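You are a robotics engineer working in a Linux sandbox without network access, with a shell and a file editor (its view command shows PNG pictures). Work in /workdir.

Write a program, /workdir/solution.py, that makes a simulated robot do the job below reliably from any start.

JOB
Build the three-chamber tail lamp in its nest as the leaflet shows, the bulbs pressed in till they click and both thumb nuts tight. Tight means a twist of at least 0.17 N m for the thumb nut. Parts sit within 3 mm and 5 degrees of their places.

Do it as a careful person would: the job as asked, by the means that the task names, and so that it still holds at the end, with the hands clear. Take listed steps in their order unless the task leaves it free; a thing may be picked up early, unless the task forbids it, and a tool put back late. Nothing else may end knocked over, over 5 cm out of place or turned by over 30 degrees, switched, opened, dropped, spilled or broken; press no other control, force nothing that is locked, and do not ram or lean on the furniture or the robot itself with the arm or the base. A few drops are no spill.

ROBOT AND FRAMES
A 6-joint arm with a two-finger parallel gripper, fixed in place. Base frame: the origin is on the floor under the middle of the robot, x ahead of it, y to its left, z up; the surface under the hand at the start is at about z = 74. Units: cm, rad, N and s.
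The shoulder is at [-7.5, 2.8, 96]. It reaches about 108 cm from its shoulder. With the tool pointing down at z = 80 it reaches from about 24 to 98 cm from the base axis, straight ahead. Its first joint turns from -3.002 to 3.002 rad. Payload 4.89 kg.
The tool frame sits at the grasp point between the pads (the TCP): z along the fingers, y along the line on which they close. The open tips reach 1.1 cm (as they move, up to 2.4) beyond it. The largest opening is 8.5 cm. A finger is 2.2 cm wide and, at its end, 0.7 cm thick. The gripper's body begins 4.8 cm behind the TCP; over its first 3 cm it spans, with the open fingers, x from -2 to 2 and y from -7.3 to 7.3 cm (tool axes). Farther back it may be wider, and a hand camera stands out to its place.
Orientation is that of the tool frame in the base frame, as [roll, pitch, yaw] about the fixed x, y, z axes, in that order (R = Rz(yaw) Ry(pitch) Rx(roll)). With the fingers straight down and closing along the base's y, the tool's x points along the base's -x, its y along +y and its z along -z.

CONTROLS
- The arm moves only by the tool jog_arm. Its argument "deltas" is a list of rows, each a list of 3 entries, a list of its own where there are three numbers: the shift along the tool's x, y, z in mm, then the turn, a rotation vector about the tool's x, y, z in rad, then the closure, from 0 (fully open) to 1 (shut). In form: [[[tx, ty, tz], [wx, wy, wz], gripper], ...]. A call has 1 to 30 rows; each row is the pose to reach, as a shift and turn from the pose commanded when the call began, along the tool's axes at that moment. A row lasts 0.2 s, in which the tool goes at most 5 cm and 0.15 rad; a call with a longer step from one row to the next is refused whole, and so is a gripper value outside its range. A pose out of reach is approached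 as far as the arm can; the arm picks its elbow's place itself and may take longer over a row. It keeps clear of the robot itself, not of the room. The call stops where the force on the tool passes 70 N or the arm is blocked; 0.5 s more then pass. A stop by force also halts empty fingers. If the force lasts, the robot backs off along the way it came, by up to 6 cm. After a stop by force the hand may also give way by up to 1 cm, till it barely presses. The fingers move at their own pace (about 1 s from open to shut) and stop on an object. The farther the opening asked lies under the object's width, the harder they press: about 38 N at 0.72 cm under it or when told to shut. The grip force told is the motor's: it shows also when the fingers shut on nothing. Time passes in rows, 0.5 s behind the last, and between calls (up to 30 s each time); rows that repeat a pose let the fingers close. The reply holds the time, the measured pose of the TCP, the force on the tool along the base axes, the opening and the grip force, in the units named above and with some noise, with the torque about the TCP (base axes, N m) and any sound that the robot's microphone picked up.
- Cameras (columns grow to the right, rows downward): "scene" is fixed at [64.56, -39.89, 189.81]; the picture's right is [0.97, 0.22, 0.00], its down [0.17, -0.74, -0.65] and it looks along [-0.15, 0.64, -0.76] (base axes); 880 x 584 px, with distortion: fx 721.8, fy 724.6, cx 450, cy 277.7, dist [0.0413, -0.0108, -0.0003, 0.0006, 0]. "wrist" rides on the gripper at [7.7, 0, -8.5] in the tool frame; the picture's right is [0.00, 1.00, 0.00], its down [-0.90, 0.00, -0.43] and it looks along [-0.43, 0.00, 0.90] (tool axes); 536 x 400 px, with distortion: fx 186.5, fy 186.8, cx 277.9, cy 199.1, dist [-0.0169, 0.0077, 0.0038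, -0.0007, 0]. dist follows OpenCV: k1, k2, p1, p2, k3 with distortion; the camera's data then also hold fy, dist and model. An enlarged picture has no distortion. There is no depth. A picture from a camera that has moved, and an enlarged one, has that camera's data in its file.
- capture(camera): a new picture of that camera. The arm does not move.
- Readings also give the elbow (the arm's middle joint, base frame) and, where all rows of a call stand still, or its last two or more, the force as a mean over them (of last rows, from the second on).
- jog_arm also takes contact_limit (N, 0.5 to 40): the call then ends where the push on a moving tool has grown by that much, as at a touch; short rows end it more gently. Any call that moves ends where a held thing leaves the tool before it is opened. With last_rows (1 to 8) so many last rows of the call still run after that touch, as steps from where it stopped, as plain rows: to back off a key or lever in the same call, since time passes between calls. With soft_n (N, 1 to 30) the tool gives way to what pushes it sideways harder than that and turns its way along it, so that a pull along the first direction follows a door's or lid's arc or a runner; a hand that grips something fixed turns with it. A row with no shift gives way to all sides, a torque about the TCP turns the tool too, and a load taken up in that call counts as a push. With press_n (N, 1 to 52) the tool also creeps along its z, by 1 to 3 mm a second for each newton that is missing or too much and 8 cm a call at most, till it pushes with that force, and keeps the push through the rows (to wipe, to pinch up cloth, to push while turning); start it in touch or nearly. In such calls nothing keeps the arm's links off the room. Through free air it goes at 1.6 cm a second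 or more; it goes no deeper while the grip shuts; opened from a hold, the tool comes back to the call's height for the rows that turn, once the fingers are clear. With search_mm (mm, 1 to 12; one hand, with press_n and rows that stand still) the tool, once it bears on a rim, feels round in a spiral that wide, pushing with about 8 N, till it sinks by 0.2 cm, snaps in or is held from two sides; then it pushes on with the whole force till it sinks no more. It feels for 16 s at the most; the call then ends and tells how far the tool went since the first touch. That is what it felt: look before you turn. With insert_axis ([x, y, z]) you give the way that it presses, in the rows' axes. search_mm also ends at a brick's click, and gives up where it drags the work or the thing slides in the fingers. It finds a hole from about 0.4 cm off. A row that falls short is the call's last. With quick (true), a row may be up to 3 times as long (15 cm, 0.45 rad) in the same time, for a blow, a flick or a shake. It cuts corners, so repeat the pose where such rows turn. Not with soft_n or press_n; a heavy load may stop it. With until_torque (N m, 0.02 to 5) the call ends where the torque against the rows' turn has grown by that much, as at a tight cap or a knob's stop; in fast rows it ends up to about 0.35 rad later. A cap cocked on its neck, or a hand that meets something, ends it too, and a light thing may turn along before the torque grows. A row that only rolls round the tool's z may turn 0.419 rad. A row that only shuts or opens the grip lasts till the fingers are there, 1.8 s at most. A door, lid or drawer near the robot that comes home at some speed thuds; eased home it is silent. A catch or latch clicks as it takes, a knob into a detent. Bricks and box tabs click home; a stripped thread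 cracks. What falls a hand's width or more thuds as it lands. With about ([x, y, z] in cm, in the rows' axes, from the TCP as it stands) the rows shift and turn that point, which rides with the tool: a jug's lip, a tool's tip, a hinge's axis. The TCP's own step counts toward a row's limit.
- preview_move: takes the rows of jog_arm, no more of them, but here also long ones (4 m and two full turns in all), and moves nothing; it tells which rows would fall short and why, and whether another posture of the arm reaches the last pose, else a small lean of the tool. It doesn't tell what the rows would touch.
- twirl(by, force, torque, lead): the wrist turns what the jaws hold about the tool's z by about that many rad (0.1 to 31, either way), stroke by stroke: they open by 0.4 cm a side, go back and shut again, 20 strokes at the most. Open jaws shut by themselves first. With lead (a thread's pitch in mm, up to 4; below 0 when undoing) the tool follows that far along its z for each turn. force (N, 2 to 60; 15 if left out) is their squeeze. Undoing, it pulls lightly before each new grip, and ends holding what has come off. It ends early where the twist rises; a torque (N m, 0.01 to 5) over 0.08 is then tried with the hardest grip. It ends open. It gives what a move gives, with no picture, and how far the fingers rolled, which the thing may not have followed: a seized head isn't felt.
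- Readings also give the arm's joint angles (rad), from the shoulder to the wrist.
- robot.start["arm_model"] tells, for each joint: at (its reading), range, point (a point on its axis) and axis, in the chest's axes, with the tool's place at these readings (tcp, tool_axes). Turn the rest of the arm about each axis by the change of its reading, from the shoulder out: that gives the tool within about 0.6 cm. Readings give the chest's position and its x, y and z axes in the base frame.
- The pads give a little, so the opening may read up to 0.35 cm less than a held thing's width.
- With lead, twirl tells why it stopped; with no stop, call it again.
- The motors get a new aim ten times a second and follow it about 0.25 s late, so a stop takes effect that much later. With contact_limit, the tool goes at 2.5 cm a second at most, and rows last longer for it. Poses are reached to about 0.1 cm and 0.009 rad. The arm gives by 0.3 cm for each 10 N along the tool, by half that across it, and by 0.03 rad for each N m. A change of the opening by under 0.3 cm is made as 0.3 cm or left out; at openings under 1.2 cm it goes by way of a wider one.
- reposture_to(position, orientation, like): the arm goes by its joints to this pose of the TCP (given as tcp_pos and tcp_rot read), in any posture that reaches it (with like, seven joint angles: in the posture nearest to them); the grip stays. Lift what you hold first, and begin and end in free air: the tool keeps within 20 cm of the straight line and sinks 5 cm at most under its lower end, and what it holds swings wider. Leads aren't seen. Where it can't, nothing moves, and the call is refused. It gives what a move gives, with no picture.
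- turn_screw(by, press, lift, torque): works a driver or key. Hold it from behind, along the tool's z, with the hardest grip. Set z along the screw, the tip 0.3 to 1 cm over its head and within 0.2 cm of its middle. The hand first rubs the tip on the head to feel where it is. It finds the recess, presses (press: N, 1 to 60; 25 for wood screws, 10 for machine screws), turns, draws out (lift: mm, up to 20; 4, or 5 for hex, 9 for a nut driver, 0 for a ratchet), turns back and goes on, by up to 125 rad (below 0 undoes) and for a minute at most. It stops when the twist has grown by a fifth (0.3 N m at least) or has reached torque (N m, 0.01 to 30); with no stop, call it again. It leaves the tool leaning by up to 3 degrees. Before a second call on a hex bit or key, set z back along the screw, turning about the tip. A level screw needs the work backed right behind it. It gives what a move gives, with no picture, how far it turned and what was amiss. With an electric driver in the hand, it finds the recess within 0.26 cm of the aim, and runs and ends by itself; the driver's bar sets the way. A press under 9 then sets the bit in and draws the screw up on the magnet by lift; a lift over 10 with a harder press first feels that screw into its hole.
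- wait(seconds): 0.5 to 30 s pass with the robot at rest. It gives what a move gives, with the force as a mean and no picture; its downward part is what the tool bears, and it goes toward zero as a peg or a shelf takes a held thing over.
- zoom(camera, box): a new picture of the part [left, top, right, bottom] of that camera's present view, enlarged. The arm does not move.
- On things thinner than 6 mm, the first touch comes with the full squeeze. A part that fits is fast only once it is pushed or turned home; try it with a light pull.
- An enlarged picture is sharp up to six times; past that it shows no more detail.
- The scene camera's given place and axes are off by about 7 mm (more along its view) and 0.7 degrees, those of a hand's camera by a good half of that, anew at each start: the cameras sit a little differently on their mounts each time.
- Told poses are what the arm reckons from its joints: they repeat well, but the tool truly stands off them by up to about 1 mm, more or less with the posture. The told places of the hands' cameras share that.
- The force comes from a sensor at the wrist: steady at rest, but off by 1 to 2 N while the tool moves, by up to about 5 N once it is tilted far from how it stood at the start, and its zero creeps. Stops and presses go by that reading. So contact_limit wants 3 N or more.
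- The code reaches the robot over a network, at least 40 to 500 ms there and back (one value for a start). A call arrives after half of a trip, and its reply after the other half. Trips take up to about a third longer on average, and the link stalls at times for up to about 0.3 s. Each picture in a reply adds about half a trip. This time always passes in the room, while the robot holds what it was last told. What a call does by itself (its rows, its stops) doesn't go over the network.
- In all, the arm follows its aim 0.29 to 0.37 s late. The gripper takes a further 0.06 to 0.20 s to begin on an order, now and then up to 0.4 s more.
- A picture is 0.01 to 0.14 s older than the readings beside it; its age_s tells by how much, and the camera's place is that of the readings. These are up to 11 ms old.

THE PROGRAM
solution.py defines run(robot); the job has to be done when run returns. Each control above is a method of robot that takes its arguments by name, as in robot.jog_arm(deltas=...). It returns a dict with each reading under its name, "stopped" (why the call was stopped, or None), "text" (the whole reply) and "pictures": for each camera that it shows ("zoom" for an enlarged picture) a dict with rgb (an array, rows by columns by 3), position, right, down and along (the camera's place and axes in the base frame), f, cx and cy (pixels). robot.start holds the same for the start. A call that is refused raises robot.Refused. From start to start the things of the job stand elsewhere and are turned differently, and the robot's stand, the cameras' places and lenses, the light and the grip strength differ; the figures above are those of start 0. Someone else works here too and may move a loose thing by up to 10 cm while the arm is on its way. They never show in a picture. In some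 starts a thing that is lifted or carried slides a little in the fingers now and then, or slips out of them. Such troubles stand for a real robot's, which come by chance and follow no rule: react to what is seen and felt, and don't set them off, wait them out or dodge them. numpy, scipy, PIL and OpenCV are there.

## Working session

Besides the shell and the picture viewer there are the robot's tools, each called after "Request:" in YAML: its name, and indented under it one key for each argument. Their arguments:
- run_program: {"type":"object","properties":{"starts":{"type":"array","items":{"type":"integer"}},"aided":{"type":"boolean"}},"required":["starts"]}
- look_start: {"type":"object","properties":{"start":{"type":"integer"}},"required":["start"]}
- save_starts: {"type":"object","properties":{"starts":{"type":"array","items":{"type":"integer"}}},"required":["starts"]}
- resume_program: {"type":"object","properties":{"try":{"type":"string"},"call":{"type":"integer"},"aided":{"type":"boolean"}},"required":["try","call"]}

Start 0 reads:
time: 0.0
tcp_pos: [4.7, 60.28, 104.24]
tcp_rot: [-3.141, 0.0, 3.141]
ft_force: [-0.1, 0.0, 0.2]
ft_torque: [0.0, -0.02, 0.0]
grip_width: 8.53
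gripper_force: 0.0
joint angles: [1.368, 0.251, 0.0, 1.543, 1.794, 1.571, 1.368]
elbow: [7.39, 10.5, 137.21]
chest position: [-0.0, 0.01, 96.01]
chest axes: [[1.0, 0.0, 0.0], [0.0, 1.0, 0.0], [0.0, 0.0, 1.0]]
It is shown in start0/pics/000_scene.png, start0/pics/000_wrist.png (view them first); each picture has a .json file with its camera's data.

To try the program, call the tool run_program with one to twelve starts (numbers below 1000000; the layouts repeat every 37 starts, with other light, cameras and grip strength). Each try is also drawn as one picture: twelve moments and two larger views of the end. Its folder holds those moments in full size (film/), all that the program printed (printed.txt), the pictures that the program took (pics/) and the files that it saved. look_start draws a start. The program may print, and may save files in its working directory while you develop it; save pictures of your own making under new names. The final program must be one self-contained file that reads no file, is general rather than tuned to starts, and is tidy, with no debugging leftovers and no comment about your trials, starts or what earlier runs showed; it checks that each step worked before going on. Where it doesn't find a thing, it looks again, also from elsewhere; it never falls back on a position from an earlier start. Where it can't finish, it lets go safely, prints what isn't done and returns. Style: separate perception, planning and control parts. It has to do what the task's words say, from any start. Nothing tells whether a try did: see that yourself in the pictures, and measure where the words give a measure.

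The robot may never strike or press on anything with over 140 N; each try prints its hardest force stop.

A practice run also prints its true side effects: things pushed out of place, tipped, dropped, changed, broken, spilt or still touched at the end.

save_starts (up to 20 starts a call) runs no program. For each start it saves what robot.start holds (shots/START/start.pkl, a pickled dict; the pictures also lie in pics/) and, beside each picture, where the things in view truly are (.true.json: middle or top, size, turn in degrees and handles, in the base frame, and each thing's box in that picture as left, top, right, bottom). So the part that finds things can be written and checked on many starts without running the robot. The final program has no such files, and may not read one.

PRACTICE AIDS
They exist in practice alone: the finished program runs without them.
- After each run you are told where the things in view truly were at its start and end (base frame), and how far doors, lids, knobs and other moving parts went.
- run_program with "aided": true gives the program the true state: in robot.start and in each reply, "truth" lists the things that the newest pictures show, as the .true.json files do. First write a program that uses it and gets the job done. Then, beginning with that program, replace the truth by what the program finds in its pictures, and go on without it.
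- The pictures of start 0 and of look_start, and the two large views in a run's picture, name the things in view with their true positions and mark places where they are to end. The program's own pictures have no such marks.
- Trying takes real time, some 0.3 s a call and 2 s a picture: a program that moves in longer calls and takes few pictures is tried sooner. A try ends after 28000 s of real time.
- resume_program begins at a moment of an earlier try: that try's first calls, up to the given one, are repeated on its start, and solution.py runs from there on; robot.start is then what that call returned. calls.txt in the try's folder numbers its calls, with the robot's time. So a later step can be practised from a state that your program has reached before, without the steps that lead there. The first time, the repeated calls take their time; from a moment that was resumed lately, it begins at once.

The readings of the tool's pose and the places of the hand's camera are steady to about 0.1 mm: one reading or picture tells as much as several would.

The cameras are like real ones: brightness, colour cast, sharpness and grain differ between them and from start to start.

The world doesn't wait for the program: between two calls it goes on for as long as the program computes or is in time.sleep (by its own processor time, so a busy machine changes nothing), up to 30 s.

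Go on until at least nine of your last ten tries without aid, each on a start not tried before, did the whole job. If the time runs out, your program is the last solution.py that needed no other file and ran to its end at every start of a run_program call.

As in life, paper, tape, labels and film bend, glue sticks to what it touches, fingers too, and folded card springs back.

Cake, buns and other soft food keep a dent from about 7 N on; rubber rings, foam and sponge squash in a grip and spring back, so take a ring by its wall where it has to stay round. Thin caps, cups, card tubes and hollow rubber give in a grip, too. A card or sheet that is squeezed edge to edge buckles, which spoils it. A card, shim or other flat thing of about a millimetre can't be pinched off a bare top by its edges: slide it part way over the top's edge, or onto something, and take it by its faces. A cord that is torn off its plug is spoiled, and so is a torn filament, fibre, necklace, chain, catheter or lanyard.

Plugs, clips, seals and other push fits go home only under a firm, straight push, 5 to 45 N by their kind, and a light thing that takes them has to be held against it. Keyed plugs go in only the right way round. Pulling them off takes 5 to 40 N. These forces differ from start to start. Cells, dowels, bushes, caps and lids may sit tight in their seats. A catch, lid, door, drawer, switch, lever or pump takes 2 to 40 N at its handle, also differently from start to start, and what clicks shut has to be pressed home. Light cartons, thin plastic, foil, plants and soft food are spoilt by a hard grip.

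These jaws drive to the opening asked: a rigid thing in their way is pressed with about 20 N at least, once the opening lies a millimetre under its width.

```bash
cd /workdir; ls -laR . | head -50; cat start0/pics/*.json; nproc; free -g; python3 -V; pip list 2>/dev/null
```

```text
.:
total 16
drwxr-xr-x  4 agent agent 4096 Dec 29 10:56 .
drwxr-xr-x 22 root  root  4096 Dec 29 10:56 ..
drwxr-xr-x  2 agent agent 4096 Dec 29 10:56 pics
drwxr-xr-x  3 agent agent 4096 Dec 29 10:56 start0

./pics:
total 8
drwxr-xr-x 2 agent agent 4096 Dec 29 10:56 .
drwxr-xr-x 4 agent agent 4096 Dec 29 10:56 ..

./start0:
total 12
drwxr-xr-x 3 agent agent 4096 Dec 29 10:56 .
drwxr-xr-x 4 agent agent 4096 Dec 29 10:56 ..
drwxr-xr-x 2 agent agent 4096 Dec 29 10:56 pics

./start0/pics:
total 964
drwxr-xr-x 2 agent agent   4096 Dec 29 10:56 .
drwxr-xr-x 3 agent agent   4096 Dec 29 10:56 ..
-rw-r--r-- 1 agent agent    273 Jan  1  1970 000_scene.json
-rw-r--r-- 1 agent agent 691416 Jan  1  1970 000_scene.png
-rw-r--r-- 1 agent agent    270 Jan  1  1970 000_wrist.json
-rw-r--r-- 1 agent agent 276866 Jan  1  1970 000_wrist.png
{"position": [64.56, -39.89, 189.81], "right": [0.975, 0.2221, 0.0], "down": [0.1681, -0.738, -0.6536], "along": [-0.1452, 0.6373, -0.7569], "f": 721.8, "cx": 450.0, "cy": 277.7, "fy": 724.6, "dist": [0.0413, -0.0108, -0.0003, 0.0006, 0], "model": "radial", "age_s": 0.029}{"position": [-2.97, 60.37, 112.75], "right": [-0.0, 1.0, -0.001], "down": [0.9035, 0.0005, 0.4286], "along": [0.4286, -0.0009, -0.9035], "f": 186.5, "cx": 277.9, "cy": 199.1, "fy": 186.8, "dist": [-0.0169, 0.0077, 0.0038, -0.0007, 0], "model": "radial", "age_s": 0.024}2
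               total        used        free      shared  buff/cache   available
Mem:               3           0           3           0           0           3
Swap:              0           0           0
Python 3.13.15
```

View /workdir/start0/pics/000_scene.png

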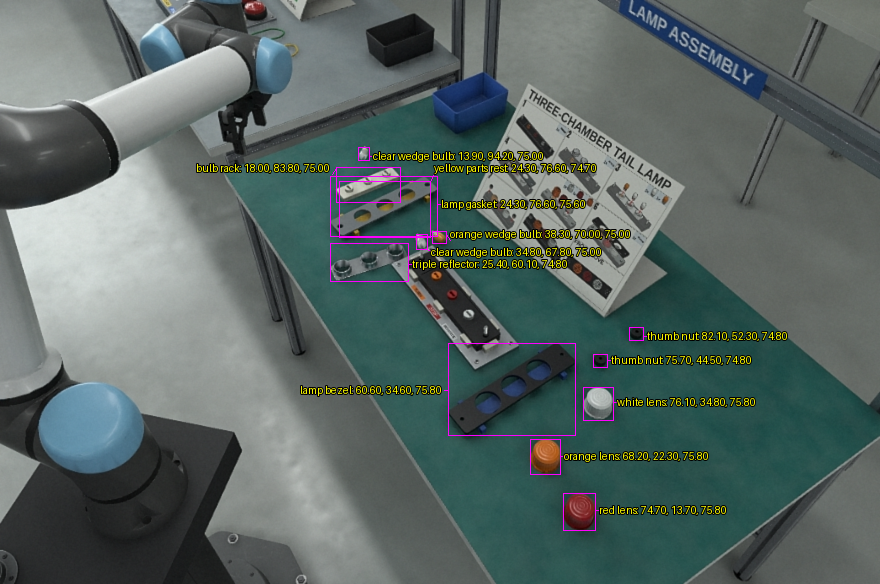

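View /workdir/start0/pics/000_wrist.png

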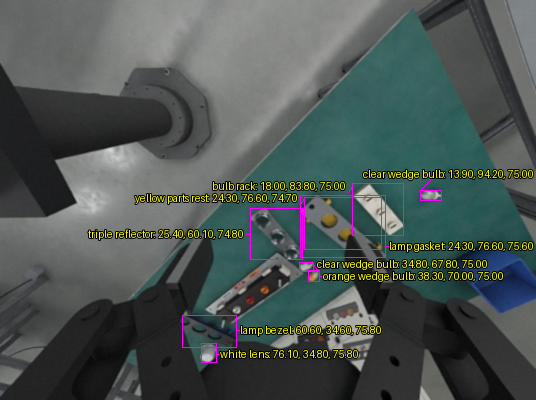

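Request:
save_starts:
  starts: [0,1,2,3,4,5,6,7,8,9,10,11,12,13,14,15,16,17,18,19]

```text
shots/0: start.pkl, pics/000_scene.true.json, pics/000_wrist.true.json
shots/1: start.pkl, pics/000_scene.true.json, pics/000_wrist.true.json
shots/2: start.pkl, pics/000_scene.true.json, pics/000_wrist.true.json
shots/3: start.pkl, pics/000_scene.true.json, pics/000_wrist.true.json
shots/4: start.pkl, pics/000_scene.true.json, pics/000_wrist.true.json
shots/5: start.pkl, pics/000_scene.true.json, pics/000_wrist.true.json
shots/6: start.pkl, pics/000_scene.true.json, pics/000_wrist.true.json
shots/7: start.pkl, pics/000_scene.true.json, pics/000_wrist.true.json
shots/8: start.pkl, pics/000_scene.true.json, pics/000_wrist.true.json
shots/9: start.pkl, pics/000_scene.true.json, pics/000_wrist.true.json
shots/10: start.pkl, pics/000_scene.true.json, pics/000_wrist.true.json
shots/11: start.pkl, pics/000_scene.true.json, pics/000_wrist.true.json
shots/12: start.pkl, pics/000_scene.true.json, pics/000_wrist.true.json
shots/13: start.pkl, pics/000_scene.true.json, pics/000_wrist.true.json
shots/14: start.pkl, pics/000_scene.true.json, pics/000_wrist.true.json
shots/15: start.pkl, pics/000_scene.true.json, pics/000_wrist.true.json
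shots/16: start.pkl, pics/000_scene.true.json, pics/000_wrist.true.json
shots/17: start.pkl, pics/000_scene.true.json, pics/000_wrist.true.json
shots/18: start.pkl, pics/000_scene.true.json, pics/000_wrist.true.json
shots/19: start.pkl, pics/000_scene.true.json, pics/000_wrist.true.json
```

```bash
cd /workdir; cat > solution.py <<'E'
def run(robot):
    print({k:(v if k not in('pictures',) else None) for k,v in robot.start.items()})
    for box in ([470,80,690,320],[490,85,600,200],[550,110,680,230],[470,150,600,270],[520,190,660,320],[380,240,530,375],[320,140,460,290],[440,320,660,540]):
        r=robot.zoom(camera="scene",box=box)
        p=r['pictures']['zoom']
        print(r['text'],{k:(v if k!='rgb' else v.shape) for k,v in p.items()})
E
```

```text
(no output)
```

Request:
run_program:
  starts: [0]
  aided: true

```text
start 0: the program ran to its end; ended at 4 s after 8 calls; force stops 0; side effects: none; picture: runs/002_start0/film.png
truly, at the start (base frame, cm): triple reflector middle [25.4, 60.1, 74.8], turned 36.0 degrees; lamp gasket middle [24.3, 76.6, 75.6], turned 49.0 degrees; lamp bezel middle [60.6, 34.6, 75.8], turned 48.0 degrees; orange lens middle [68.2, 22.3, 75.8], turned -57.0 degrees; red lens middle [74.7, 13.7, 75.8], turned 30.0 degrees; white lens middle [76.1, 34.8, 75.8], turned -4.0 degrees; orange wedge bulb middle [38.3, 70.0, 75.0], turned -113.0 degrees; clear wedge bulb middle [34.8, 67.8, 75.0], turned -140.0 degrees; clear wedge bulb middle [13.9, 94.2, 75.0], turned -173.0 degrees; thumb nut middle [82.1, 52.3, 74.8], turned 0.0 degrees; thumb nut middle [75.7, 44.5, 74.8], turned 40.0 degrees; yellow parts rest middle [24.3, 76.6, 74.7], turned -41.0 degrees; bulb rack middle [18.0, 83.8, 75.0], turned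 -45.0 degrees
truly, at the end (base frame, cm): triple reflector middle [25.4, 60.1, 74.8], turned 36.0 degrees; lamp gasket middle [24.3, 76.6, 75.6], turned 49.0 degrees; lamp bezel middle [60.6, 34.6, 75.8], turned 48.0 degrees; orange lens middle [68.2, 22.3, 75.8], turned -57.0 degrees; red lens middle [74.7, 13.7, 75.8], turned 30.0 degrees; white lens middle [76.1, 34.8, 75.8], turned -4.0 degrees; orange wedge bulb middle [38.3, 70.0, 75.0], turned -113.0 degrees; clear wedge bulb middle [34.8, 67.8, 75.0], turned -140.0 degrees; clear wedge bulb middle [13.9, 94.2, 75.0], turned -173.0 degrees; thumb nut middle [82.1, 52.3, 74.8], turned 0.0 degrees; thumb nut middle [75.7, 44.5, 74.8], turned 40.0 degrees; yellow parts rest middle [24.3, 76.6, 74.7], turned -41.0 degrees; bulb rack middle [18.0, 83.8, 75.0], turned -45.0 degrees
 8.23], 'tool_axes': [[-1.0, 0.0003, 0.0004], [0.0003, 1.0, -0.0005], [-0.0004, -0.0005, -1.0]]}}
2.43 times; it has an f, cx and cy of its own {'position': array([ 64.56, -39.89, 189.81]), 'right': array([0.975 , 0.2221, 0.    ]), 'down': array([ 0.1681, -0.738 , -0.6536]), 'along': array([-0.1452,  0.6373, -0.7569]), 'f': 1756.7, 'cx': 125.1, 'cy': 477.7, 'age_s': 0.028, 'rgb': (580, 880, 3)}
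5.09 times; it has an f, cx and cy of its own {'position': array([ 64.56, -39.89, 189.81]), 'right': array([0.975 , 0.2221, 0.    ]), 'down': array([ 0.1681, -0.738 , -0.6536]), 'along': array([-0.1452,  0.6373, -0.7569]), 'f': 3670.9, 'cx': -41.8, 'cy': 972.8, 'age_s': 0.037, 'rgb': (580, 880, 3)}
4.87 times; it has an f, cx and cy of its own {'position': array([ 64.56, -39.89, 189.81]), 'right': array([0.975 , 0.2221, 0.    ]), 'down': array([ 0.1681, -0.738 , -0.6536]), 'along': array([-0.1452,  0.6373, -0.7569]), 'f': 3513.3, 'cx': -359.7, 'cy': 810.1, 'age_s': 0.022, 'rgb': (580, 880, 3)}
4.86 times; it has an f, cx and cy of its own {'position': array([ 64.56, -39.89, 189.81]), 'right': array([0.975 , 0.2221, 0.    ]), 'down': array([ 0.1681, -0.738 , -0.6536]), 'along': array([-0.1452,  0.6373, -0.7569]), 'f': 3508.4, 'cx': 27.6, 'cy': 617.3, 'age_s': 0.031, 'rgb': (580, 880, 3)}
4.49 times; it has an f, cx and cy of its own {'position': array([ 64.56, -39.89, 189.81]), 'right': array([0.975 , 0.2221, 0.    ]), 'down': array([ 0.1681, -0.738 , -0.6536]), 'along': array([-0.1452,  0.6373, -0.7569]), 'f': 3237.6, 'cx': -185.9, 'cy': 391.3, 'age_s': 0.039, 'rgb': (580, 880, 3)}
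4.32 times; it has an f, cx and cy of its own {'position': array([ 64.56, -39.89, 189.81]), 'right': array([0.975 , 0.2221, 0.    ]), 'down': array([ 0.1681, -0.738 , -0.6536]), 'along': array([-0.1452,  0.6373, -0.7569]), 'f': 3116.3, 'cx': 418.4, 'cy': 162.2, 'age_s': 0.028, 'rgb': (580, 880, 3)}
3.89 times; it has an f, cx and cy of its own {'position': array([ 64.56, -39.89, 189.81]), 'right': array([0.975 , 0.2221, 0.    ]), 'down': array([ 0.1681, -0.738 , -0.6536]), 'along': array([-0.1452,  0.6373, -0.7569]), 'f': 2807.9, 'cx': 673.1, 'cy': 532.5, 'age_s': 0.043, 'rgb': (580, 880, 3)}
2.66 times; it has an f, cx and cy of its own {'position': array([ 64.56, -39.89, 189.81]), 'right': array([0.975 , 0.2221, 0.    ]), 'down': array([ 0.1681, -0.738 , -0.6536]), 'along': array([-0.1452,  0.6373, -0.7569]), 'f': 1921.7, 'cx': 174.8, 'cy': -112.0, 'age_s': 0.025, 'rgb': (580, 880, 3)}
```

```bash
cd /workdir; ls -R runs | head -60; head -c 6000 runs/002_start0/printed.txt; cat shots/0/pics/000_scene.true.json
```

```text
runs:
002_start0

runs/002_start0:
calls.txt
film
film.png
pics
printed.txt
solution.py

runs/002_start0/film:
00_0s.png
01_0s.png
02_0s.png
03_0s.png
04_0s.png
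05_0s.png
06_4s.png
07_4s.png
08_4s.png
09_4s.png
10_4s.png
11_4s.png

runs/002_start0/pics:
000_scene.json
000_scene.png
000_wrist.json
000_wrist.png
001_zoom.json
001_zoom.png
002_zoom.json
002_zoom.png
003_zoom.json
003_zoom.png
004_zoom.json
004_zoom.png
005_zoom.json
005_zoom.png
006_zoom.json
006_zoom.png
007_zoom.json
007_zoom.png
008_zoom.json
008_zoom.png
{'stopped': None, 'text': 'time: 0.0\ntcp_pos: [4.7, 60.28, 104.24]\ntcp_rot: [-3.141, 0.0, 3.141]\nft_force: [-0.1, 0.0, 0.2]\nft_torque: [0.0, -0.02, 0.0]\ngrip_width: 8.53\ngripper_force: 0.0\njoint angles: [1.368, 0.251, 0.0, 1.543, 1.794, 1.571, 1.368]\nelbow: [7.39, 10.5, 137.21]\nchest position: [-0.0, 0.01, 96.01]\nchest axes: [[1.0, 0.0, 0.0], [0.0, 1.0, 0.0], [0.0, 0.0, 1.0]]', 'time': 0.0, 'tcp_pos': [4.7, 60.28, 104.24], 'tcp_rot': [-3.141, 0.0, 3.141], 'ft_force': [-0.1, 0.0, 0.2], 'ft_torque': [0.0, -0.02, 0.0], 'grip_width': 8.53, 'gripper_force': 0.0, 'joint angles': [1.368, 0.251, 0.0, 1.543, 1.794, 1.571, 1.368], 'elbow': [7.39, 10.5, 137.21], 'chest position': [-0.0, 0.01, 96.01], 'chest axes': [[1.0, 0.0, 0.0], [0.0, 1.0, 0.0], [0.0, 0.0, 1.0]], 'truth': [{'name': 'triple reflector', 'centre': [25.4, 60.1, 74.8], 'size': [16.4, 4.4, 1.6], 'yaw': 36.0, 'tilt': 0, 'foot_top_z': [74.0, 75.6]}, {'name': 'lamp gasket', 'centre': [24.3, 76.6, 75.6], 'size': [26.0, 5.6, 0.4], 'yaw': 49.0, 'tilt': 0, 'foot_top_z': [75.4, 75.8]}, {'name': 'lamp bezel', 'centre': [60.6, 34.6, 75.8], 'size': [26.0, 5.6, 0.8], 'yaw': 48.0, 'tilt': 0, 'foot_top_z': [75.4, 76.2]}, {'name': 'orange lens', 'centre': [68.2, 22.3, 75.8], 'size': [5.1, 5.0, 3.6], 'yaw': -57.0, 'tilt': 0, 'foot_top_z': [74.0, 77.6]}, {'name': 'red lens', 'centre': [74.7, 13.7, 75.8], 'size': [5.1, 5.0, 3.6], 'yaw': 30.0, 'tilt': 0, 'foot_top_z':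 [74.0, 77.6]}, {'name': 'white lens', 'centre': [76.1, 34.8, 75.8], 'size': [5.1, 5.0, 3.6], 'yaw': -4.0, 'tilt': 0, 'foot_top_z': [74.0, 77.6]}, {'name': 'orange wedge bulb', 'centre': [38.3, 70.0, 75.0], 'size': [2.0, 2.0, 3.5], 'yaw': -113.0, 'tilt': 94, 'foot_top_z': [73.6, 76.4]}, {'name': 'clear wedge bulb', 'centre': [34.8, 67.8, 75.0], 'size': [2.0, 2.0, 3.5], 'yaw': -140.0, 'tilt': 94, 'foot_top_z': [73.6, 76.4]}, {'name': 'clear wedge bulb', 'centre': [13.9, 94.2, 75.0], 'size': [2.0, 2.0, 3.5], 'yaw': -173.0, 'tilt': 94, 'foot_top_z': [73.6, 76.4]}, {'name': 'thumb nut', 'centre': [82.1, 52.3, 74.8], 'size': [2.4, 2.4, 1.7], 'yaw': 0.0, 'tilt': 0, 'foot_top_z': [74.0, 75.7]}, {'name': 'thumb nut', 'centre': [75.7, 44.5, 74.8], 'size': [2.4, 2.4, 1.7], 'yaw': 40.0, 'tilt': 0, 'foot_top_z': [74.0, 75.7]}, {'name': 'yellow parts rest', 'centre': [24.3, 76.6, 74.7], 'size': [7.2, 20.2, 1.4], 'yaw': -41.0, 'tilt': 0, 'foot_top_z': [74.0, 75.4]}, {'name': 'bulb rack', 'centre': [18.0, 83.8, 75.0], 'size': [4.0, 15.0, 2.0], 'yaw': -45.0, 'tilt': 0, 'foot_top_z': [74.0, 76.0]}], 'pictures': None, 'arm_model': {'at': [1.36799, 0.25185, 0.0, 1.54339, 1.79455, 1.57045, 1.36816], 'range': [[-2.96706, 2.96706], [-1.65806, 1.95477], [0.0, 0.0], [0.03491, 2.86234], [-1.15192, 4.76475], [-2.96706, 2.96706], [-3.05433, 3.05433]], 'point': [[6.0, 0.0, 0.0], [-7.52, 2.78, 0.0], [-7.52, 2.78, 0.0], [7.45, 10.51, 41.16], [15.15, 47.95, 32.44], [2.71, 50.51, 32.44], [4.72, 60.3, 22.43]], 'axis': [[0.0, 0.0, 1.0], [-0.9795, 0.2014, 0.0], [0.0, 0.0, 0.0], [-0.9795, 0.2014, 0.0], [0.9795, -0.2014, 0.0], [-0.2014, -0.9795, 0.0006], [-0.0004, -0.0005, -1.0]], 'slides': [False, False, False, False, False, False, False], 'tcp': [4.71, 60.29, 8.23], 'tool_axes': [[-1.0, 0.0003, 0.0004], [0.0003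, 1.0, -0.0005], [-0.0004, -0.0005, -1.0]]}}
2.43 times; it has an f, cx and cy of its own {'position': array([ 64.56, -39.89, 189.81]), 'right': array([0.975 , 0.2221, 0.    ]), 'down': array([ 0.1681, -0.738 , -0.6536]), 'along': array([-0.1452,  0.6373, -0.7569]), 'f': 1756.7, 'cx': 125.1, 'cy': 477.7, 'age_s': 0.028, 'rgb': (580, 880, 3)}
5.09 times; it has an f, cx and cy of its own {'position': array([ 64.56, -39.89, 189.81]), 'right': array([0.975 , 0.2221, 0.    ]), 'down': array([ 0.1681, -0.738 , -0.6536]), 'along': array([-0.1452,  0.6373, -0.7569]), 'f': 3670.9, 'cx': -41.8, 'cy': 972.8, 'age_s': 0.037, 'rgb': (580, 880, 3)}
4.87 times; it has an f, cx and cy of its own {'position': array([ 64.56, -39.89, 189.81]), 'right': array([0.975 , 0.2221, 0.    ]), 'down': array([ 0.1681, -0.738 , -0.6536]), 'along': array([-0.1452,  0.6373, -0.7569]), 'f': 3513.3, 'cx': -359.7, 'cy': 810.1, 'age_s': 0.022, 'rgb': (580, 880, 3)}
4.86 times; it has an f, cx and cy of its own {'position': array([ 64.56, -39.89, 189.81]), 'right': array([0.975 , 0.2221, 0.    ]), 'down': array([ 0.1681, -0.738 , -0.6536]), 'along': array([-0.1452,  0.6373, -0.7569]), 'f': 3508.4, 'cx': 27.6, 'cy': 617.3, 'age_s': 0.031, 'rgb': (580, 880, 3)}
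4.49 times; it has an f, cx and cy of its own {'position': array([ 64.56, -39.89, 189.81]), 'right': array([0.975 , 0.2221, 0.    ]), 'down': array([ 0.1681, -0.738 , -0.6536]), 'along': array([-0.1452,  0.6373, -0.7569]), 'f': 3237.6, 'cx': -185.9, 'cy': 391.3, 'age_s': 0.039, 'rgb': (580, 880, 3)}
4.32 times; it has an f, cx and cy of its own {'position': array([ 64.56, -39.89, 189.81]), 'right': array([0.975 , 0.2221, 0.    ]), 'down': array([ 0.1681, -0.738 , -0.6536]), 'along': array([-0.1452,  0.6373, -0.7569]), 'f': 3116.3, 'cx': 418.4, 'cy': 162.2, 'age_s': 0.028, 'rgb': (580, 880, 3)}
3.89 times; it has an f, cx and cy of its own {'position': array([ 64.56, -39.89, 189.81]), 'right': array([0.975 , 0.2221, 0.    ]), 'down': array([ 0.1681, -0.738 , -0.6536]), 'along': array([-0.1452,  0.6373, -0.7569]), 'f': 2807.9, 'cx': 673.1, 'cy': 532.5, 'age_s': 0.043, 'rgb': (580, 880, 3)}
2.66 times; it has an f, cx and cy of its own {'position': array([ 64.56, -39.89, 189.81]), 'right': array([0.975 , 0.2221, 0.    ]), 'down': array([ 0.1681, -0.738 , -0.6536]), 'along': array([-0.1452,  0.6373, -0.7569]), 'f': 1921.7, 'cx': 174.8, 'cy': -112.0, 'age_s': 0.025, 'rgb': (580, 880, 3)}
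{"time_s": 0.0, "things": [{"name": "triple reflector", "centre": [25.4, 60.1, 74.8], "size": [16.4, 4.4, 1.6], "yaw": 36.0, "tilt": 0, "foot_top_z": [74.0, 75.6], "box": [330, 243, 408, 281]}, {"name": "lamp gasket", "centre": [24.3, 76.6, 75.6], "size": [26.0, 5.6, 0.4], "yaw": 49.0, "tilt": 0, "foot_top_z": [75.4, 75.8], "box": [330, 176, 437, 236]}, {"name": "lamp bezel", "centre": [60.6, 34.6, 75.8], "size": [26.0, 5.6, 0.8], "yaw": 48.0, "tilt": 0, "foot_top_z": [75.4, 76.2], "box": [448, 343, 575, 435]}, {"name": "orange lens", "centre": [68.2, 22.3, 75.8], "size": [5.1, 5.0, 3.6], "yaw": -57.0, "tilt": 0, "foot_top_z": [74.0, 77.6], "box": [530, 439, 560, 474]}, {"name": "red lens", "centre": [74.7, 13.7, 75.8], "size": [5.1, 5.0, 3.6], "yaw": 30.0, "tilt": 0, "foot_top_z": [74.0, 77.6], "box": [563, 493, 595, 530]}, {"name": "white lens", "centre": [76.1, 34.8, 75.8], "size": [5.1, 5.0, 3.6], "yaw": -4.0, "tilt": 0, "foot_top_z": [74.0, 77.6], "box": [583, 387, 613, 420]}, {"name": "orange wedge bulb", "centre": [38.3, 70.0, 75.0], "size": [2.0, 2.0, 3.5], "yaw": -113.0, "tilt": 94, "foot_top_z": [73.6, 76.4], "box": [432, 231, 446, 243]}, {"name": "clear wedge bulb", "centre": [34.8, 67.8, 75.0], "size": [2.0, 2.0, 3.5], "yaw": -140.0, "tilt": 94, "foot_top_z": [73.6, 76.4], "box": [416, 234, 427, 249]}, {"name": "clear wedge bulb", "centre": [13.9, 94.2, 75.0], "size": [2.0, 2.0, 3.5], "yaw": -173.0, "tilt": 94, "foot_top_z": [73.6, 76.4], "box": [358, 147, 369, 160]}, {"name": "thumb nut", "centre": [82.1, 52.3, 74.8], "size": [2.4, 2.4, 1.7], "yaw": 0.0, "tilt": 0, "foot_top_z": [74.0, 75.7], "box": [629, 327, 643, 340]}, {"name": "thumb nut", "centre": [75.7, 44.5, 74.8], "size": [2.4, 2.4, 1.7], "yaw": 40.0, "tilt": 0, "foot_top_z": [74.0, 75.7], "box": [593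, 354, 607, 367]}, {"name": "yellow parts rest", "centre": [24.3, 76.6, 74.7], "size": [7.2, 20.2, 1.4], "yaw": -41.0, "tilt": 0, "foot_top_z": [74.0, 75.4], "box": [339, 181, 430, 237]}, {"name": "bulb rack", "centre": [18.0, 83.8, 75.0], "size": [4.0, 15.0, 2.0], "yaw": -45.0, "tilt": 0, "foot_top_z": [74.0, 76.0], "box": [336, 167, 400, 202]}]}
```

View /workdir/runs/002_start0/pics/001_zoom.png

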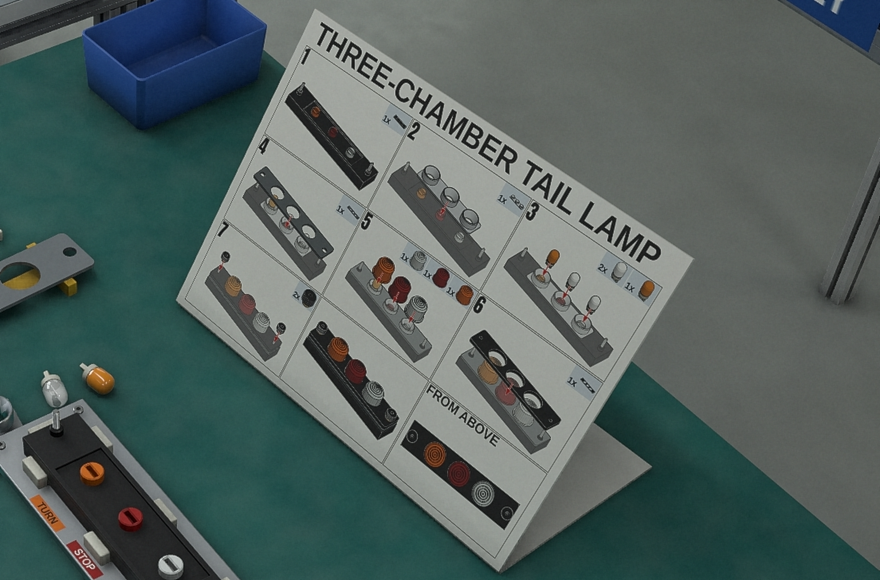

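View /workdir/runs/002_start0/pics/006_zoom.png

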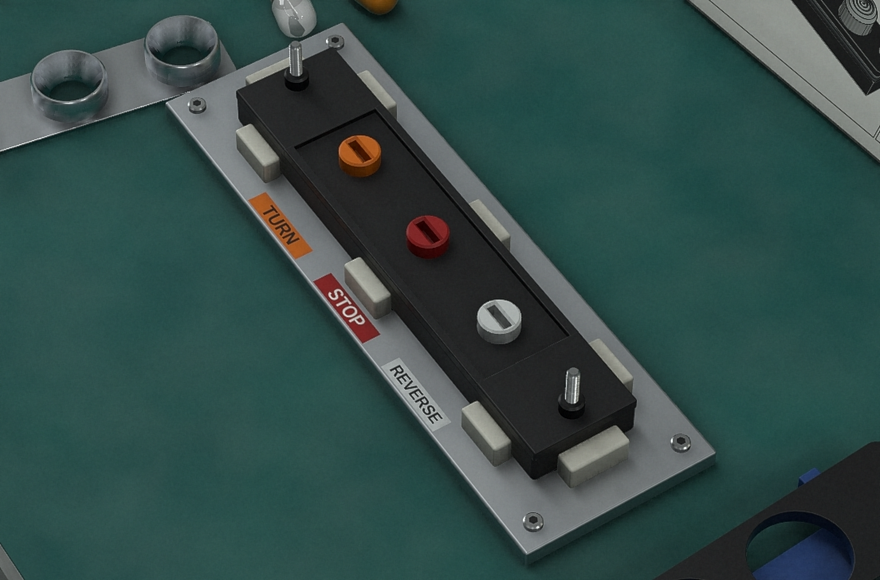

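View /workdir/runs/002_start0/pics/007_zoom.png

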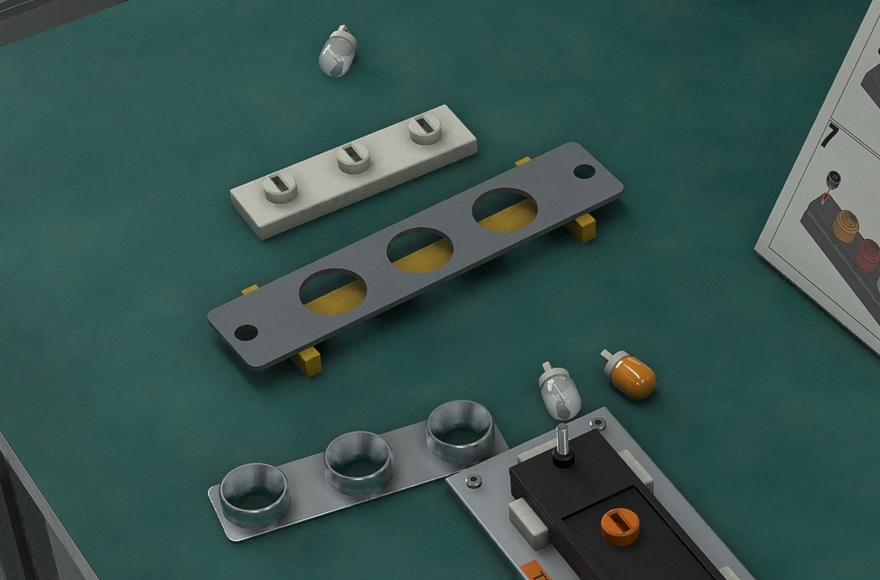

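View /workdir/runs/002_start0/pics/008_zoom.png

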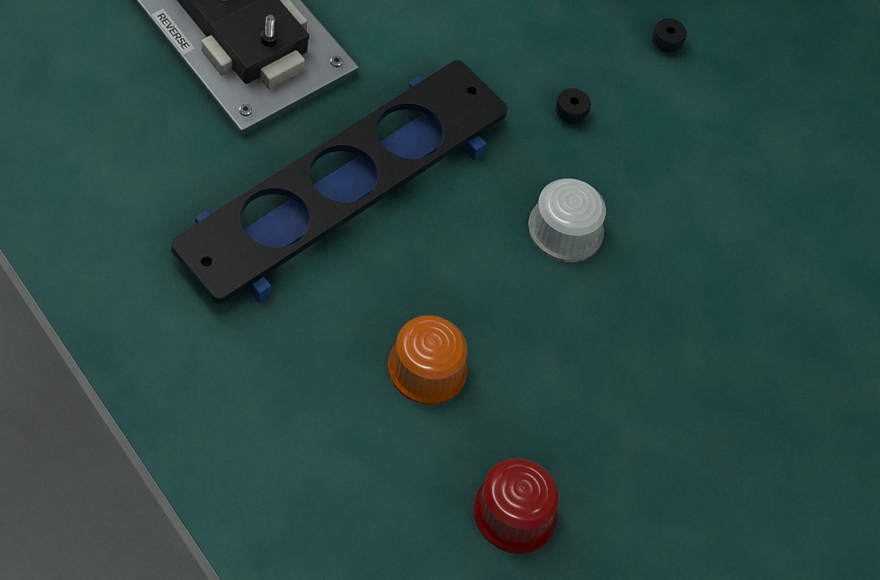

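View /workdir/runs/002_start0/film.png

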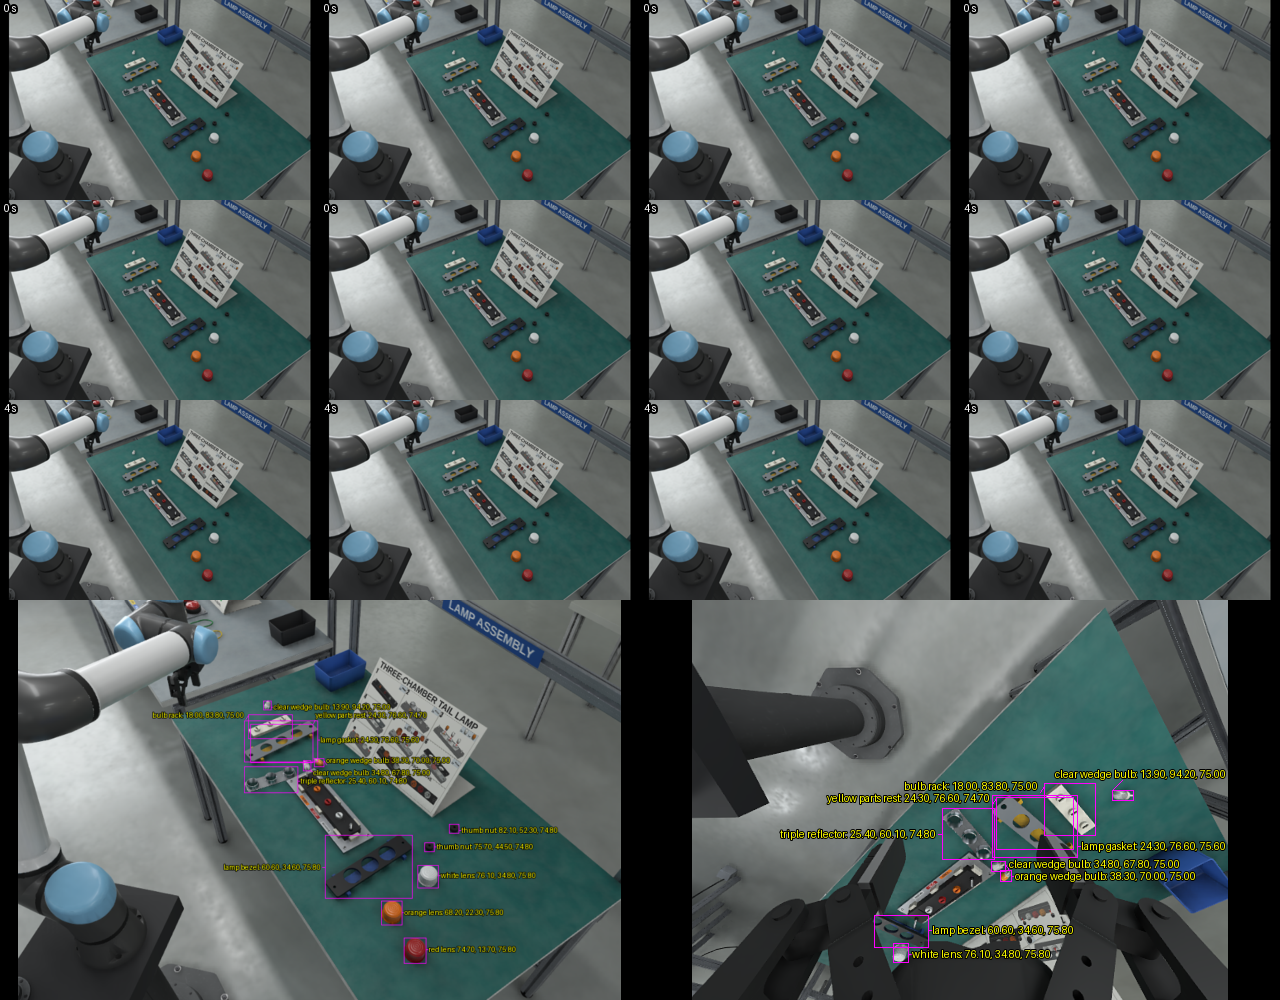

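```bash
cd /workdir; mkdir -p dev; cat > dev/m1.py <<'E'
import cv2, numpy as np, pickle, json
im=cv2.imread('runs/002_start0/pics/001_zoom.png')
src=np.float32([[316,9],[693,258],[500,572],[176,300]])
H=cv2.getPerspectiveTransform(src,np.float32([[0,0],[1400,0],[1400,1100],[0,1100]]))
cams=[json.load(open(f'runs/002_start0/pics/00{i}_zoom.json')) for i in range(1,6)]
K=lambda c:np.array([[c['f'],0,c['cx']],[0,c['f'],c['cy']],[0,0,1]])
out=cv2.warpPerspective(im,H,(1400,1100),flags=cv2.INTER_CUBIC)
for i in range(2,6):
    z=cv2.imread(f'runs/002_start0/pics/00{i}_zoom.png')
    Hz=H@K(cams[0])@np.linalg.inv(K(cams[i-1]))
    w=cv2.warpPerspective(z,Hz,(1400,1100),flags=cv2.INTER_CUBIC)
    m=cv2.warpPerspective(np.ones(z.shape[:2],np.uint8),Hz,(1400,1100),flags=cv2.INTER_NEAREST)
    m=cv2.erode(m,np.ones((9,9)))
    out[m>0]=w[m>0]
cv2.imwrite('dev/leaflet.png',out)
for g in range(2):
    ims=[cv2.resize(cv2.imread(f'shots/{s}/pics/000_scene.png'),(660,438),interpolation=cv2.INTER_AREA) for s in range(1+g*9,10+g*9)]
    cv2.imwrite(f'dev/starts{g}.png',np.vstack([np.hstack(ims[i:i+3]) for i in (0,3,6)]))
for s in range(20):
    st=pickle.load(open(f'shots/{s}/start.pkl','rb'))
    t=json.load(open(f'shots/{s}/pics/000_scene.true.json'))['things']
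    print(s,st['tcp_pos'],st['tcp_rot'],st['pictures']['scene']['position'],st['pictures']['scene']['f'],st['pictures']['wrist']['f'],st['pictures']['scene']['rgb'].shape,st['pictures']['wrist']['rgb'].shape)
    print('   ',[(x['name'].split()[-1][:4],x['centre'][:2],x['yaw'],x['tilt']) for x in t if 'bulb' in x['name']], len(t), {x['name']:x['size'] for x in t if x['name'] in('triple reflector','lamp gasket')}, t[0]['foot_top_z'])
E
python3 dev/m1.py
```

```text
0 [4.7, 60.28, 104.24] [-3.141, 0.0, 3.141] [ 64.56 -39.89 189.81] 721.8 186.5 (584, 880, 3) (400, 536, 3)
    [('bulb', [38.3, 70.0], -113.0, 94), ('bulb', [34.8, 67.8], -140.0, 94), ('bulb', [13.9, 94.2], -173.0, 94), ('rack', [18.0, 83.8], -45.0, 0)] 13 {'triple reflector': [16.4, 4.4, 1.6], 'lamp gasket': [26.0, 5.6, 0.4]} [74.0, 75.6]
1 [31.42, 53.37, 106.01] [-3.141, 0.0, 3.141] [ 96.66 -28.3  148.02] 595.7 186.5 (584, 880, 3) (400, 536, 3)
    [('bulb', [26.1, 78.4], 26.0, 94), ('bulb', [47.9, 60.6], 109.0, 94), ('bulb', [41.8, 65.1], 174.0, 94), ('rack', [35.7, 80.3], -45.0, 0)] 14 {'triple reflector': [16.4, 4.4, 1.6], 'lamp gasket': [26.0, 5.6, 0.4]} [74.0, 75.6]
2 [8.15, 59.87, 104.47] [3.141, 0.0, 3.14] [ 70.28 -60.31 173.13] 806.8 186.5 (584, 880, 3) (400, 536, 3)
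    [('bulb', [42.2, 67.7], 118.0, 94), ('bulb', [35.7, 77.9], -61.0, 94), ('bulb', [32.5, 66.4], 119.0, 90), ('rack', [18.0, 83.8], -45.0, 0)] 13 {'triple reflector': [16.4, 4.4, 1.6], 'lamp gasket': [26.0, 5.6, 0.4]} [74.0, 75.6]
3 [32.08, -30.29, 106.0] [-3.14, 0.0, 3.142] [-22.32 -68.98 166.66] 499.6 186.5 (584, 880, 3) (400, 536, 3)
    [('bulb', [88.7, -32.0], -104.0, 94), ('bulb', [57.5, -54.0], -4.0, 94), ('bulb', [59.4, -40.6], -83.0, 94)] 12 {'triple reflector': [16.4, 4.4, 1.6], 'lamp gasket': [26.0, 5.6, 0.4]} [74.0, 75.6]
4 [22.96, 55.02, 100.14] [-3.141, 0.0, 3.142] [ 83.28  -8.96 148.51] 600.0 186.5 (584, 880, 3) (400, 536, 3)
    [('bulb', [43.5, 93.6], 64.0, 94), ('bulb', [34.2, 65.3], 17.0, 94), ('bulb', [37.2, 74.1], 112.0, 94), ('rack', [25.1, 90.9], -45.0, 0)] 14 {'triple reflector': [16.4, 4.4, 1.6], 'lamp gasket': [26.0, 5.6, 0.4]} [74.0, 75.6]
5 [40.51, 33.52, 103.7] [-3.142, -0.002, -3.142] [-37.59  76.09 204.55] 782.2 186.5 (584, 880, 3) (400, 536, 3)
    [('bulb', [5.0, 79.3], 115.0, 113), ('bulb', [30.4, 89.0], -178.0, 94), ('bulb', [44.2, 66.2], -170.0, 94)] 13 {'triple reflector': [16.4, 4.4, 1.6], 'lamp gasket': [26.0, 5.6, 0.4]} [74.0, 75.6]
6 [43.59, 20.41, 106.17] [3.142, 0.0, -3.142] [-29.69  54.14 150.55] 700.5 186.5 (584, 880, 3) (400, 536, 3)
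    [('bulb', [21.4, 82.6], -170.0, 94), ('bulb', [42.9, 64.3], 61.0, 94), ('bulb', [29.3, 60.1], -82.0, 94)] 13 {'triple reflector': [16.4, 4.4, 1.6], 'lamp gasket': [26.0, 5.6, 0.4]} [74.0, 75.6]
7 [52.02, 37.74, 102.57] [3.142, -0.002, -3.138] [-27.32  87.19 142.58] 759.1 186.5 (584, 880, 3) (400, 536, 3)
    [('bulb', [43.4, 65.5], 134.0, 94), ('bulb', [35.8, 62.9], -32.0, 94), ('bulb', [28.8, 86.2], 149.0, 94)] 14 {'triple reflector': [16.4, 4.4, 1.6], 'lamp gasket': [26.0, 5.6, 0.4]} [74.0, 75.6]
8 [55.24, 9.44, 101.0] [3.142, 0.0, -3.141] [-30.93  85.45 140.48] 625.9 186.5 (584, 880, 3) (400, 536, 3)
    [('bulb', [22.4, 53.8], -44.0, 94), ('bulb', [5.4, 71.3], -141.0, 94), ('bulb', [38.8, 65.3], -166.0, 94)] 12 {'triple reflector': [16.4, 4.4, 1.6], 'lamp gasket': [26.0, 5.6, 0.4]} [74.0, 75.6]
9 [59.85, 17.42, 104.67] [-3.142, -0.002, 3.142] [-67.18  87.99 161.28] 806.8 186.5 (584, 880, 3) (400, 536, 3)
    [('bulb', [26.6, 84.9], -42.0, 94), ('bulb', [40.1, 60.9], -26.0, 94), ('bulb', [13.9, 85.8], 121.0, 94)] 13 {'triple reflector': [16.4, 4.4, 1.6], 'lamp gasket': [26.0, 5.6, 0.4]} [74.0, 75.6]
10 [36.76, 43.07, 109.04] [3.141, 0.0, 3.14] [-26.41  74.99 138.32] 655.5 186.5 (584, 880, 3) (400, 536, 3)
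    [('bulb', [36.0, 76.5], -21.0, 94), ('bulb', [23.9, 58.6], 61.0, 94), ('bulb', [29.4, 50.9], 156.0, 94)] 13 {'triple reflector': [16.4, 4.4, 1.6], 'lamp gasket': [26.0, 5.6, 0.4]} [74.0, 75.6]
11 [22.62, -49.66, 110.01] [-3.14, 0.002, 3.142] [ 56.78  27.76 164.99] 699.8 186.5 (584, 880, 3) (400, 536, 3)
    [('bulb', [66.4, -36.1], 83.0, 94), ('bulb', [50.5, -23.6], -76.0, 90), ('bulb', [85.6, -22.1], 165.0, 94)] 13 {'triple reflector': [16.4, 4.4, 1.6], 'lamp gasket': [26.0, 5.6, 0.4]} [74.0, 75.6]
12 [55.47, 7.84, 109.4] [-3.141, 0.002, -3.14] [-35.27  50.16 194.14] 806.8 186.5 (584, 880, 3) (400, 536, 3)
    [('bulb', [12.3, 84.2], 162.0, 94), ('bulb', [37.3, 70.8], 164.0, 90), ('bulb', [34.8, 92.1], 146.0, 94)] 11 {'triple reflector': [16.4, 4.4, 1.6], 'lamp gasket': [26.0, 5.6, 0.4]} [74.0, 75.6]
13 [54.43, 33.4, 109.96] [-3.142, 0.0, -3.14] [ -5.73  77.33 174.59] 648.1 186.5 (584, 880, 3) (400, 536, 3)
    [('bulb', [26.5, 56.5], -88.0, 94), ('bulb', [30.1, 89.1], 163.0, 94), ('bulb', [24.3, 87.9], 98.0, 94)] 13 {'triple reflector': [16.4, 4.4, 1.6], 'lamp gasket': [26.0, 5.6, 0.4]} [74.0, 75.6]
14 [7.49, 52.06, 99.17] [3.141, 0.0, -3.14] [ 79.46 -22.57 150.27] 676.9 186.5 (584, 880, 3) (400, 536, 3)
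    [('bulb', [29.2, 54.4], -106.0, 94), ('bulb', [21.6, 53.1], -107.0, 94), ('bulb', [43.6, 68.4], 165.0, 94), ('rack', [21.6, 80.3], -45.0, 0)] 13 {'triple reflector': [16.4, 4.4, 1.6], 'lamp gasket': [26.0, 5.6, 0.4]} [74.0, 75.6]
15 [42.4, 37.27, 108.08] [3.142, 0.0, -3.141] [-32.23  73.97 150.19] 752.5 186.5 (584, 880, 3) (400, 536, 3)
    [('bulb', [15.3, 94.6], -57.0, 94), ('bulb', [33.7, 68.7], -140.0, 94), ('bulb', [30.6, 66.4], 61.0, 94)] 13 {'triple reflector': [16.4, 4.4, 1.6], 'lamp gasket': [26.0, 5.6, 0.4]} [74.0, 75.6]
16 [49.93, 10.23, 109.45] [3.141, 0.0, -3.141] [ 19.45 -82.63 149.29] 544.0 186.5 (584, 880, 3) (400, 536, 3)
    [('bulb', [66.0, 46.4], -134.0, 94), ('bulb', [66.5, 39.0], 47.0, 90), ('bulb', [76.1, 32.6], -105.0, 94)] 13 {'triple reflector': [16.4, 4.4, 1.6], 'lamp gasket': [26.0, 5.6, 0.4]} [74.0, 75.6]
17 [42.06, 20.49, 108.48] [-3.142, 0.002, 3.142] [ 70.93 -21.51 171.11] 526.5 186.5 (584, 880, 3) (400, 536, 3)
    [('bulb', [39.0, 65.2], -121.0, 94), ('bulb', [45.0, 64.4], 132.0, 94), ('bulb', [15.7, 79.8], -101.0, 94)] 11 {'triple reflector': [16.4, 4.4, 1.6], 'lamp gasket': [26.0, 5.6, 0.4]} [74.0, 75.6]
18 [19.36, 58.18, 101.31] [3.141, 0.0, 3.141] [ 65.25 -48.49 188.71] 806.8 186.5 (584, 880, 3) (400, 536, 3)
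    [('bulb', [45.2, 64.7], 16.0, 94), ('bulb', [41.2, 68.9], 31.0, 94), ('bulb', [26.7, 39.1], -51.0, 94), ('rack', [21.6, 73.2], -45.0, 0)] 14 {'triple reflector': [16.4, 4.4, 1.6], 'lamp gasket': [26.0, 5.6, 0.4]} [74.0, 75.6]
19 [31.41, 47.47, 109.3] [3.141, 0.0, -3.141] [ 66.12 -21.82 165.09] 563.1 186.5 (584, 880, 3) (400, 536, 3)
    [('bulb', [41.0, 79.0], 121.0, 94), ('bulb', [22.4, 62.5], 89.0, 94), ('bulb', [27.7, 83.2], -153.0, 94), ('rack', [28.6, 73.2], -45.0, 0)] 14 {'triple reflector': [16.4, 4.4, 1.6], 'lamp gasket': [26.0, 5.6, 0.4]} [74.0, 75.6]
```

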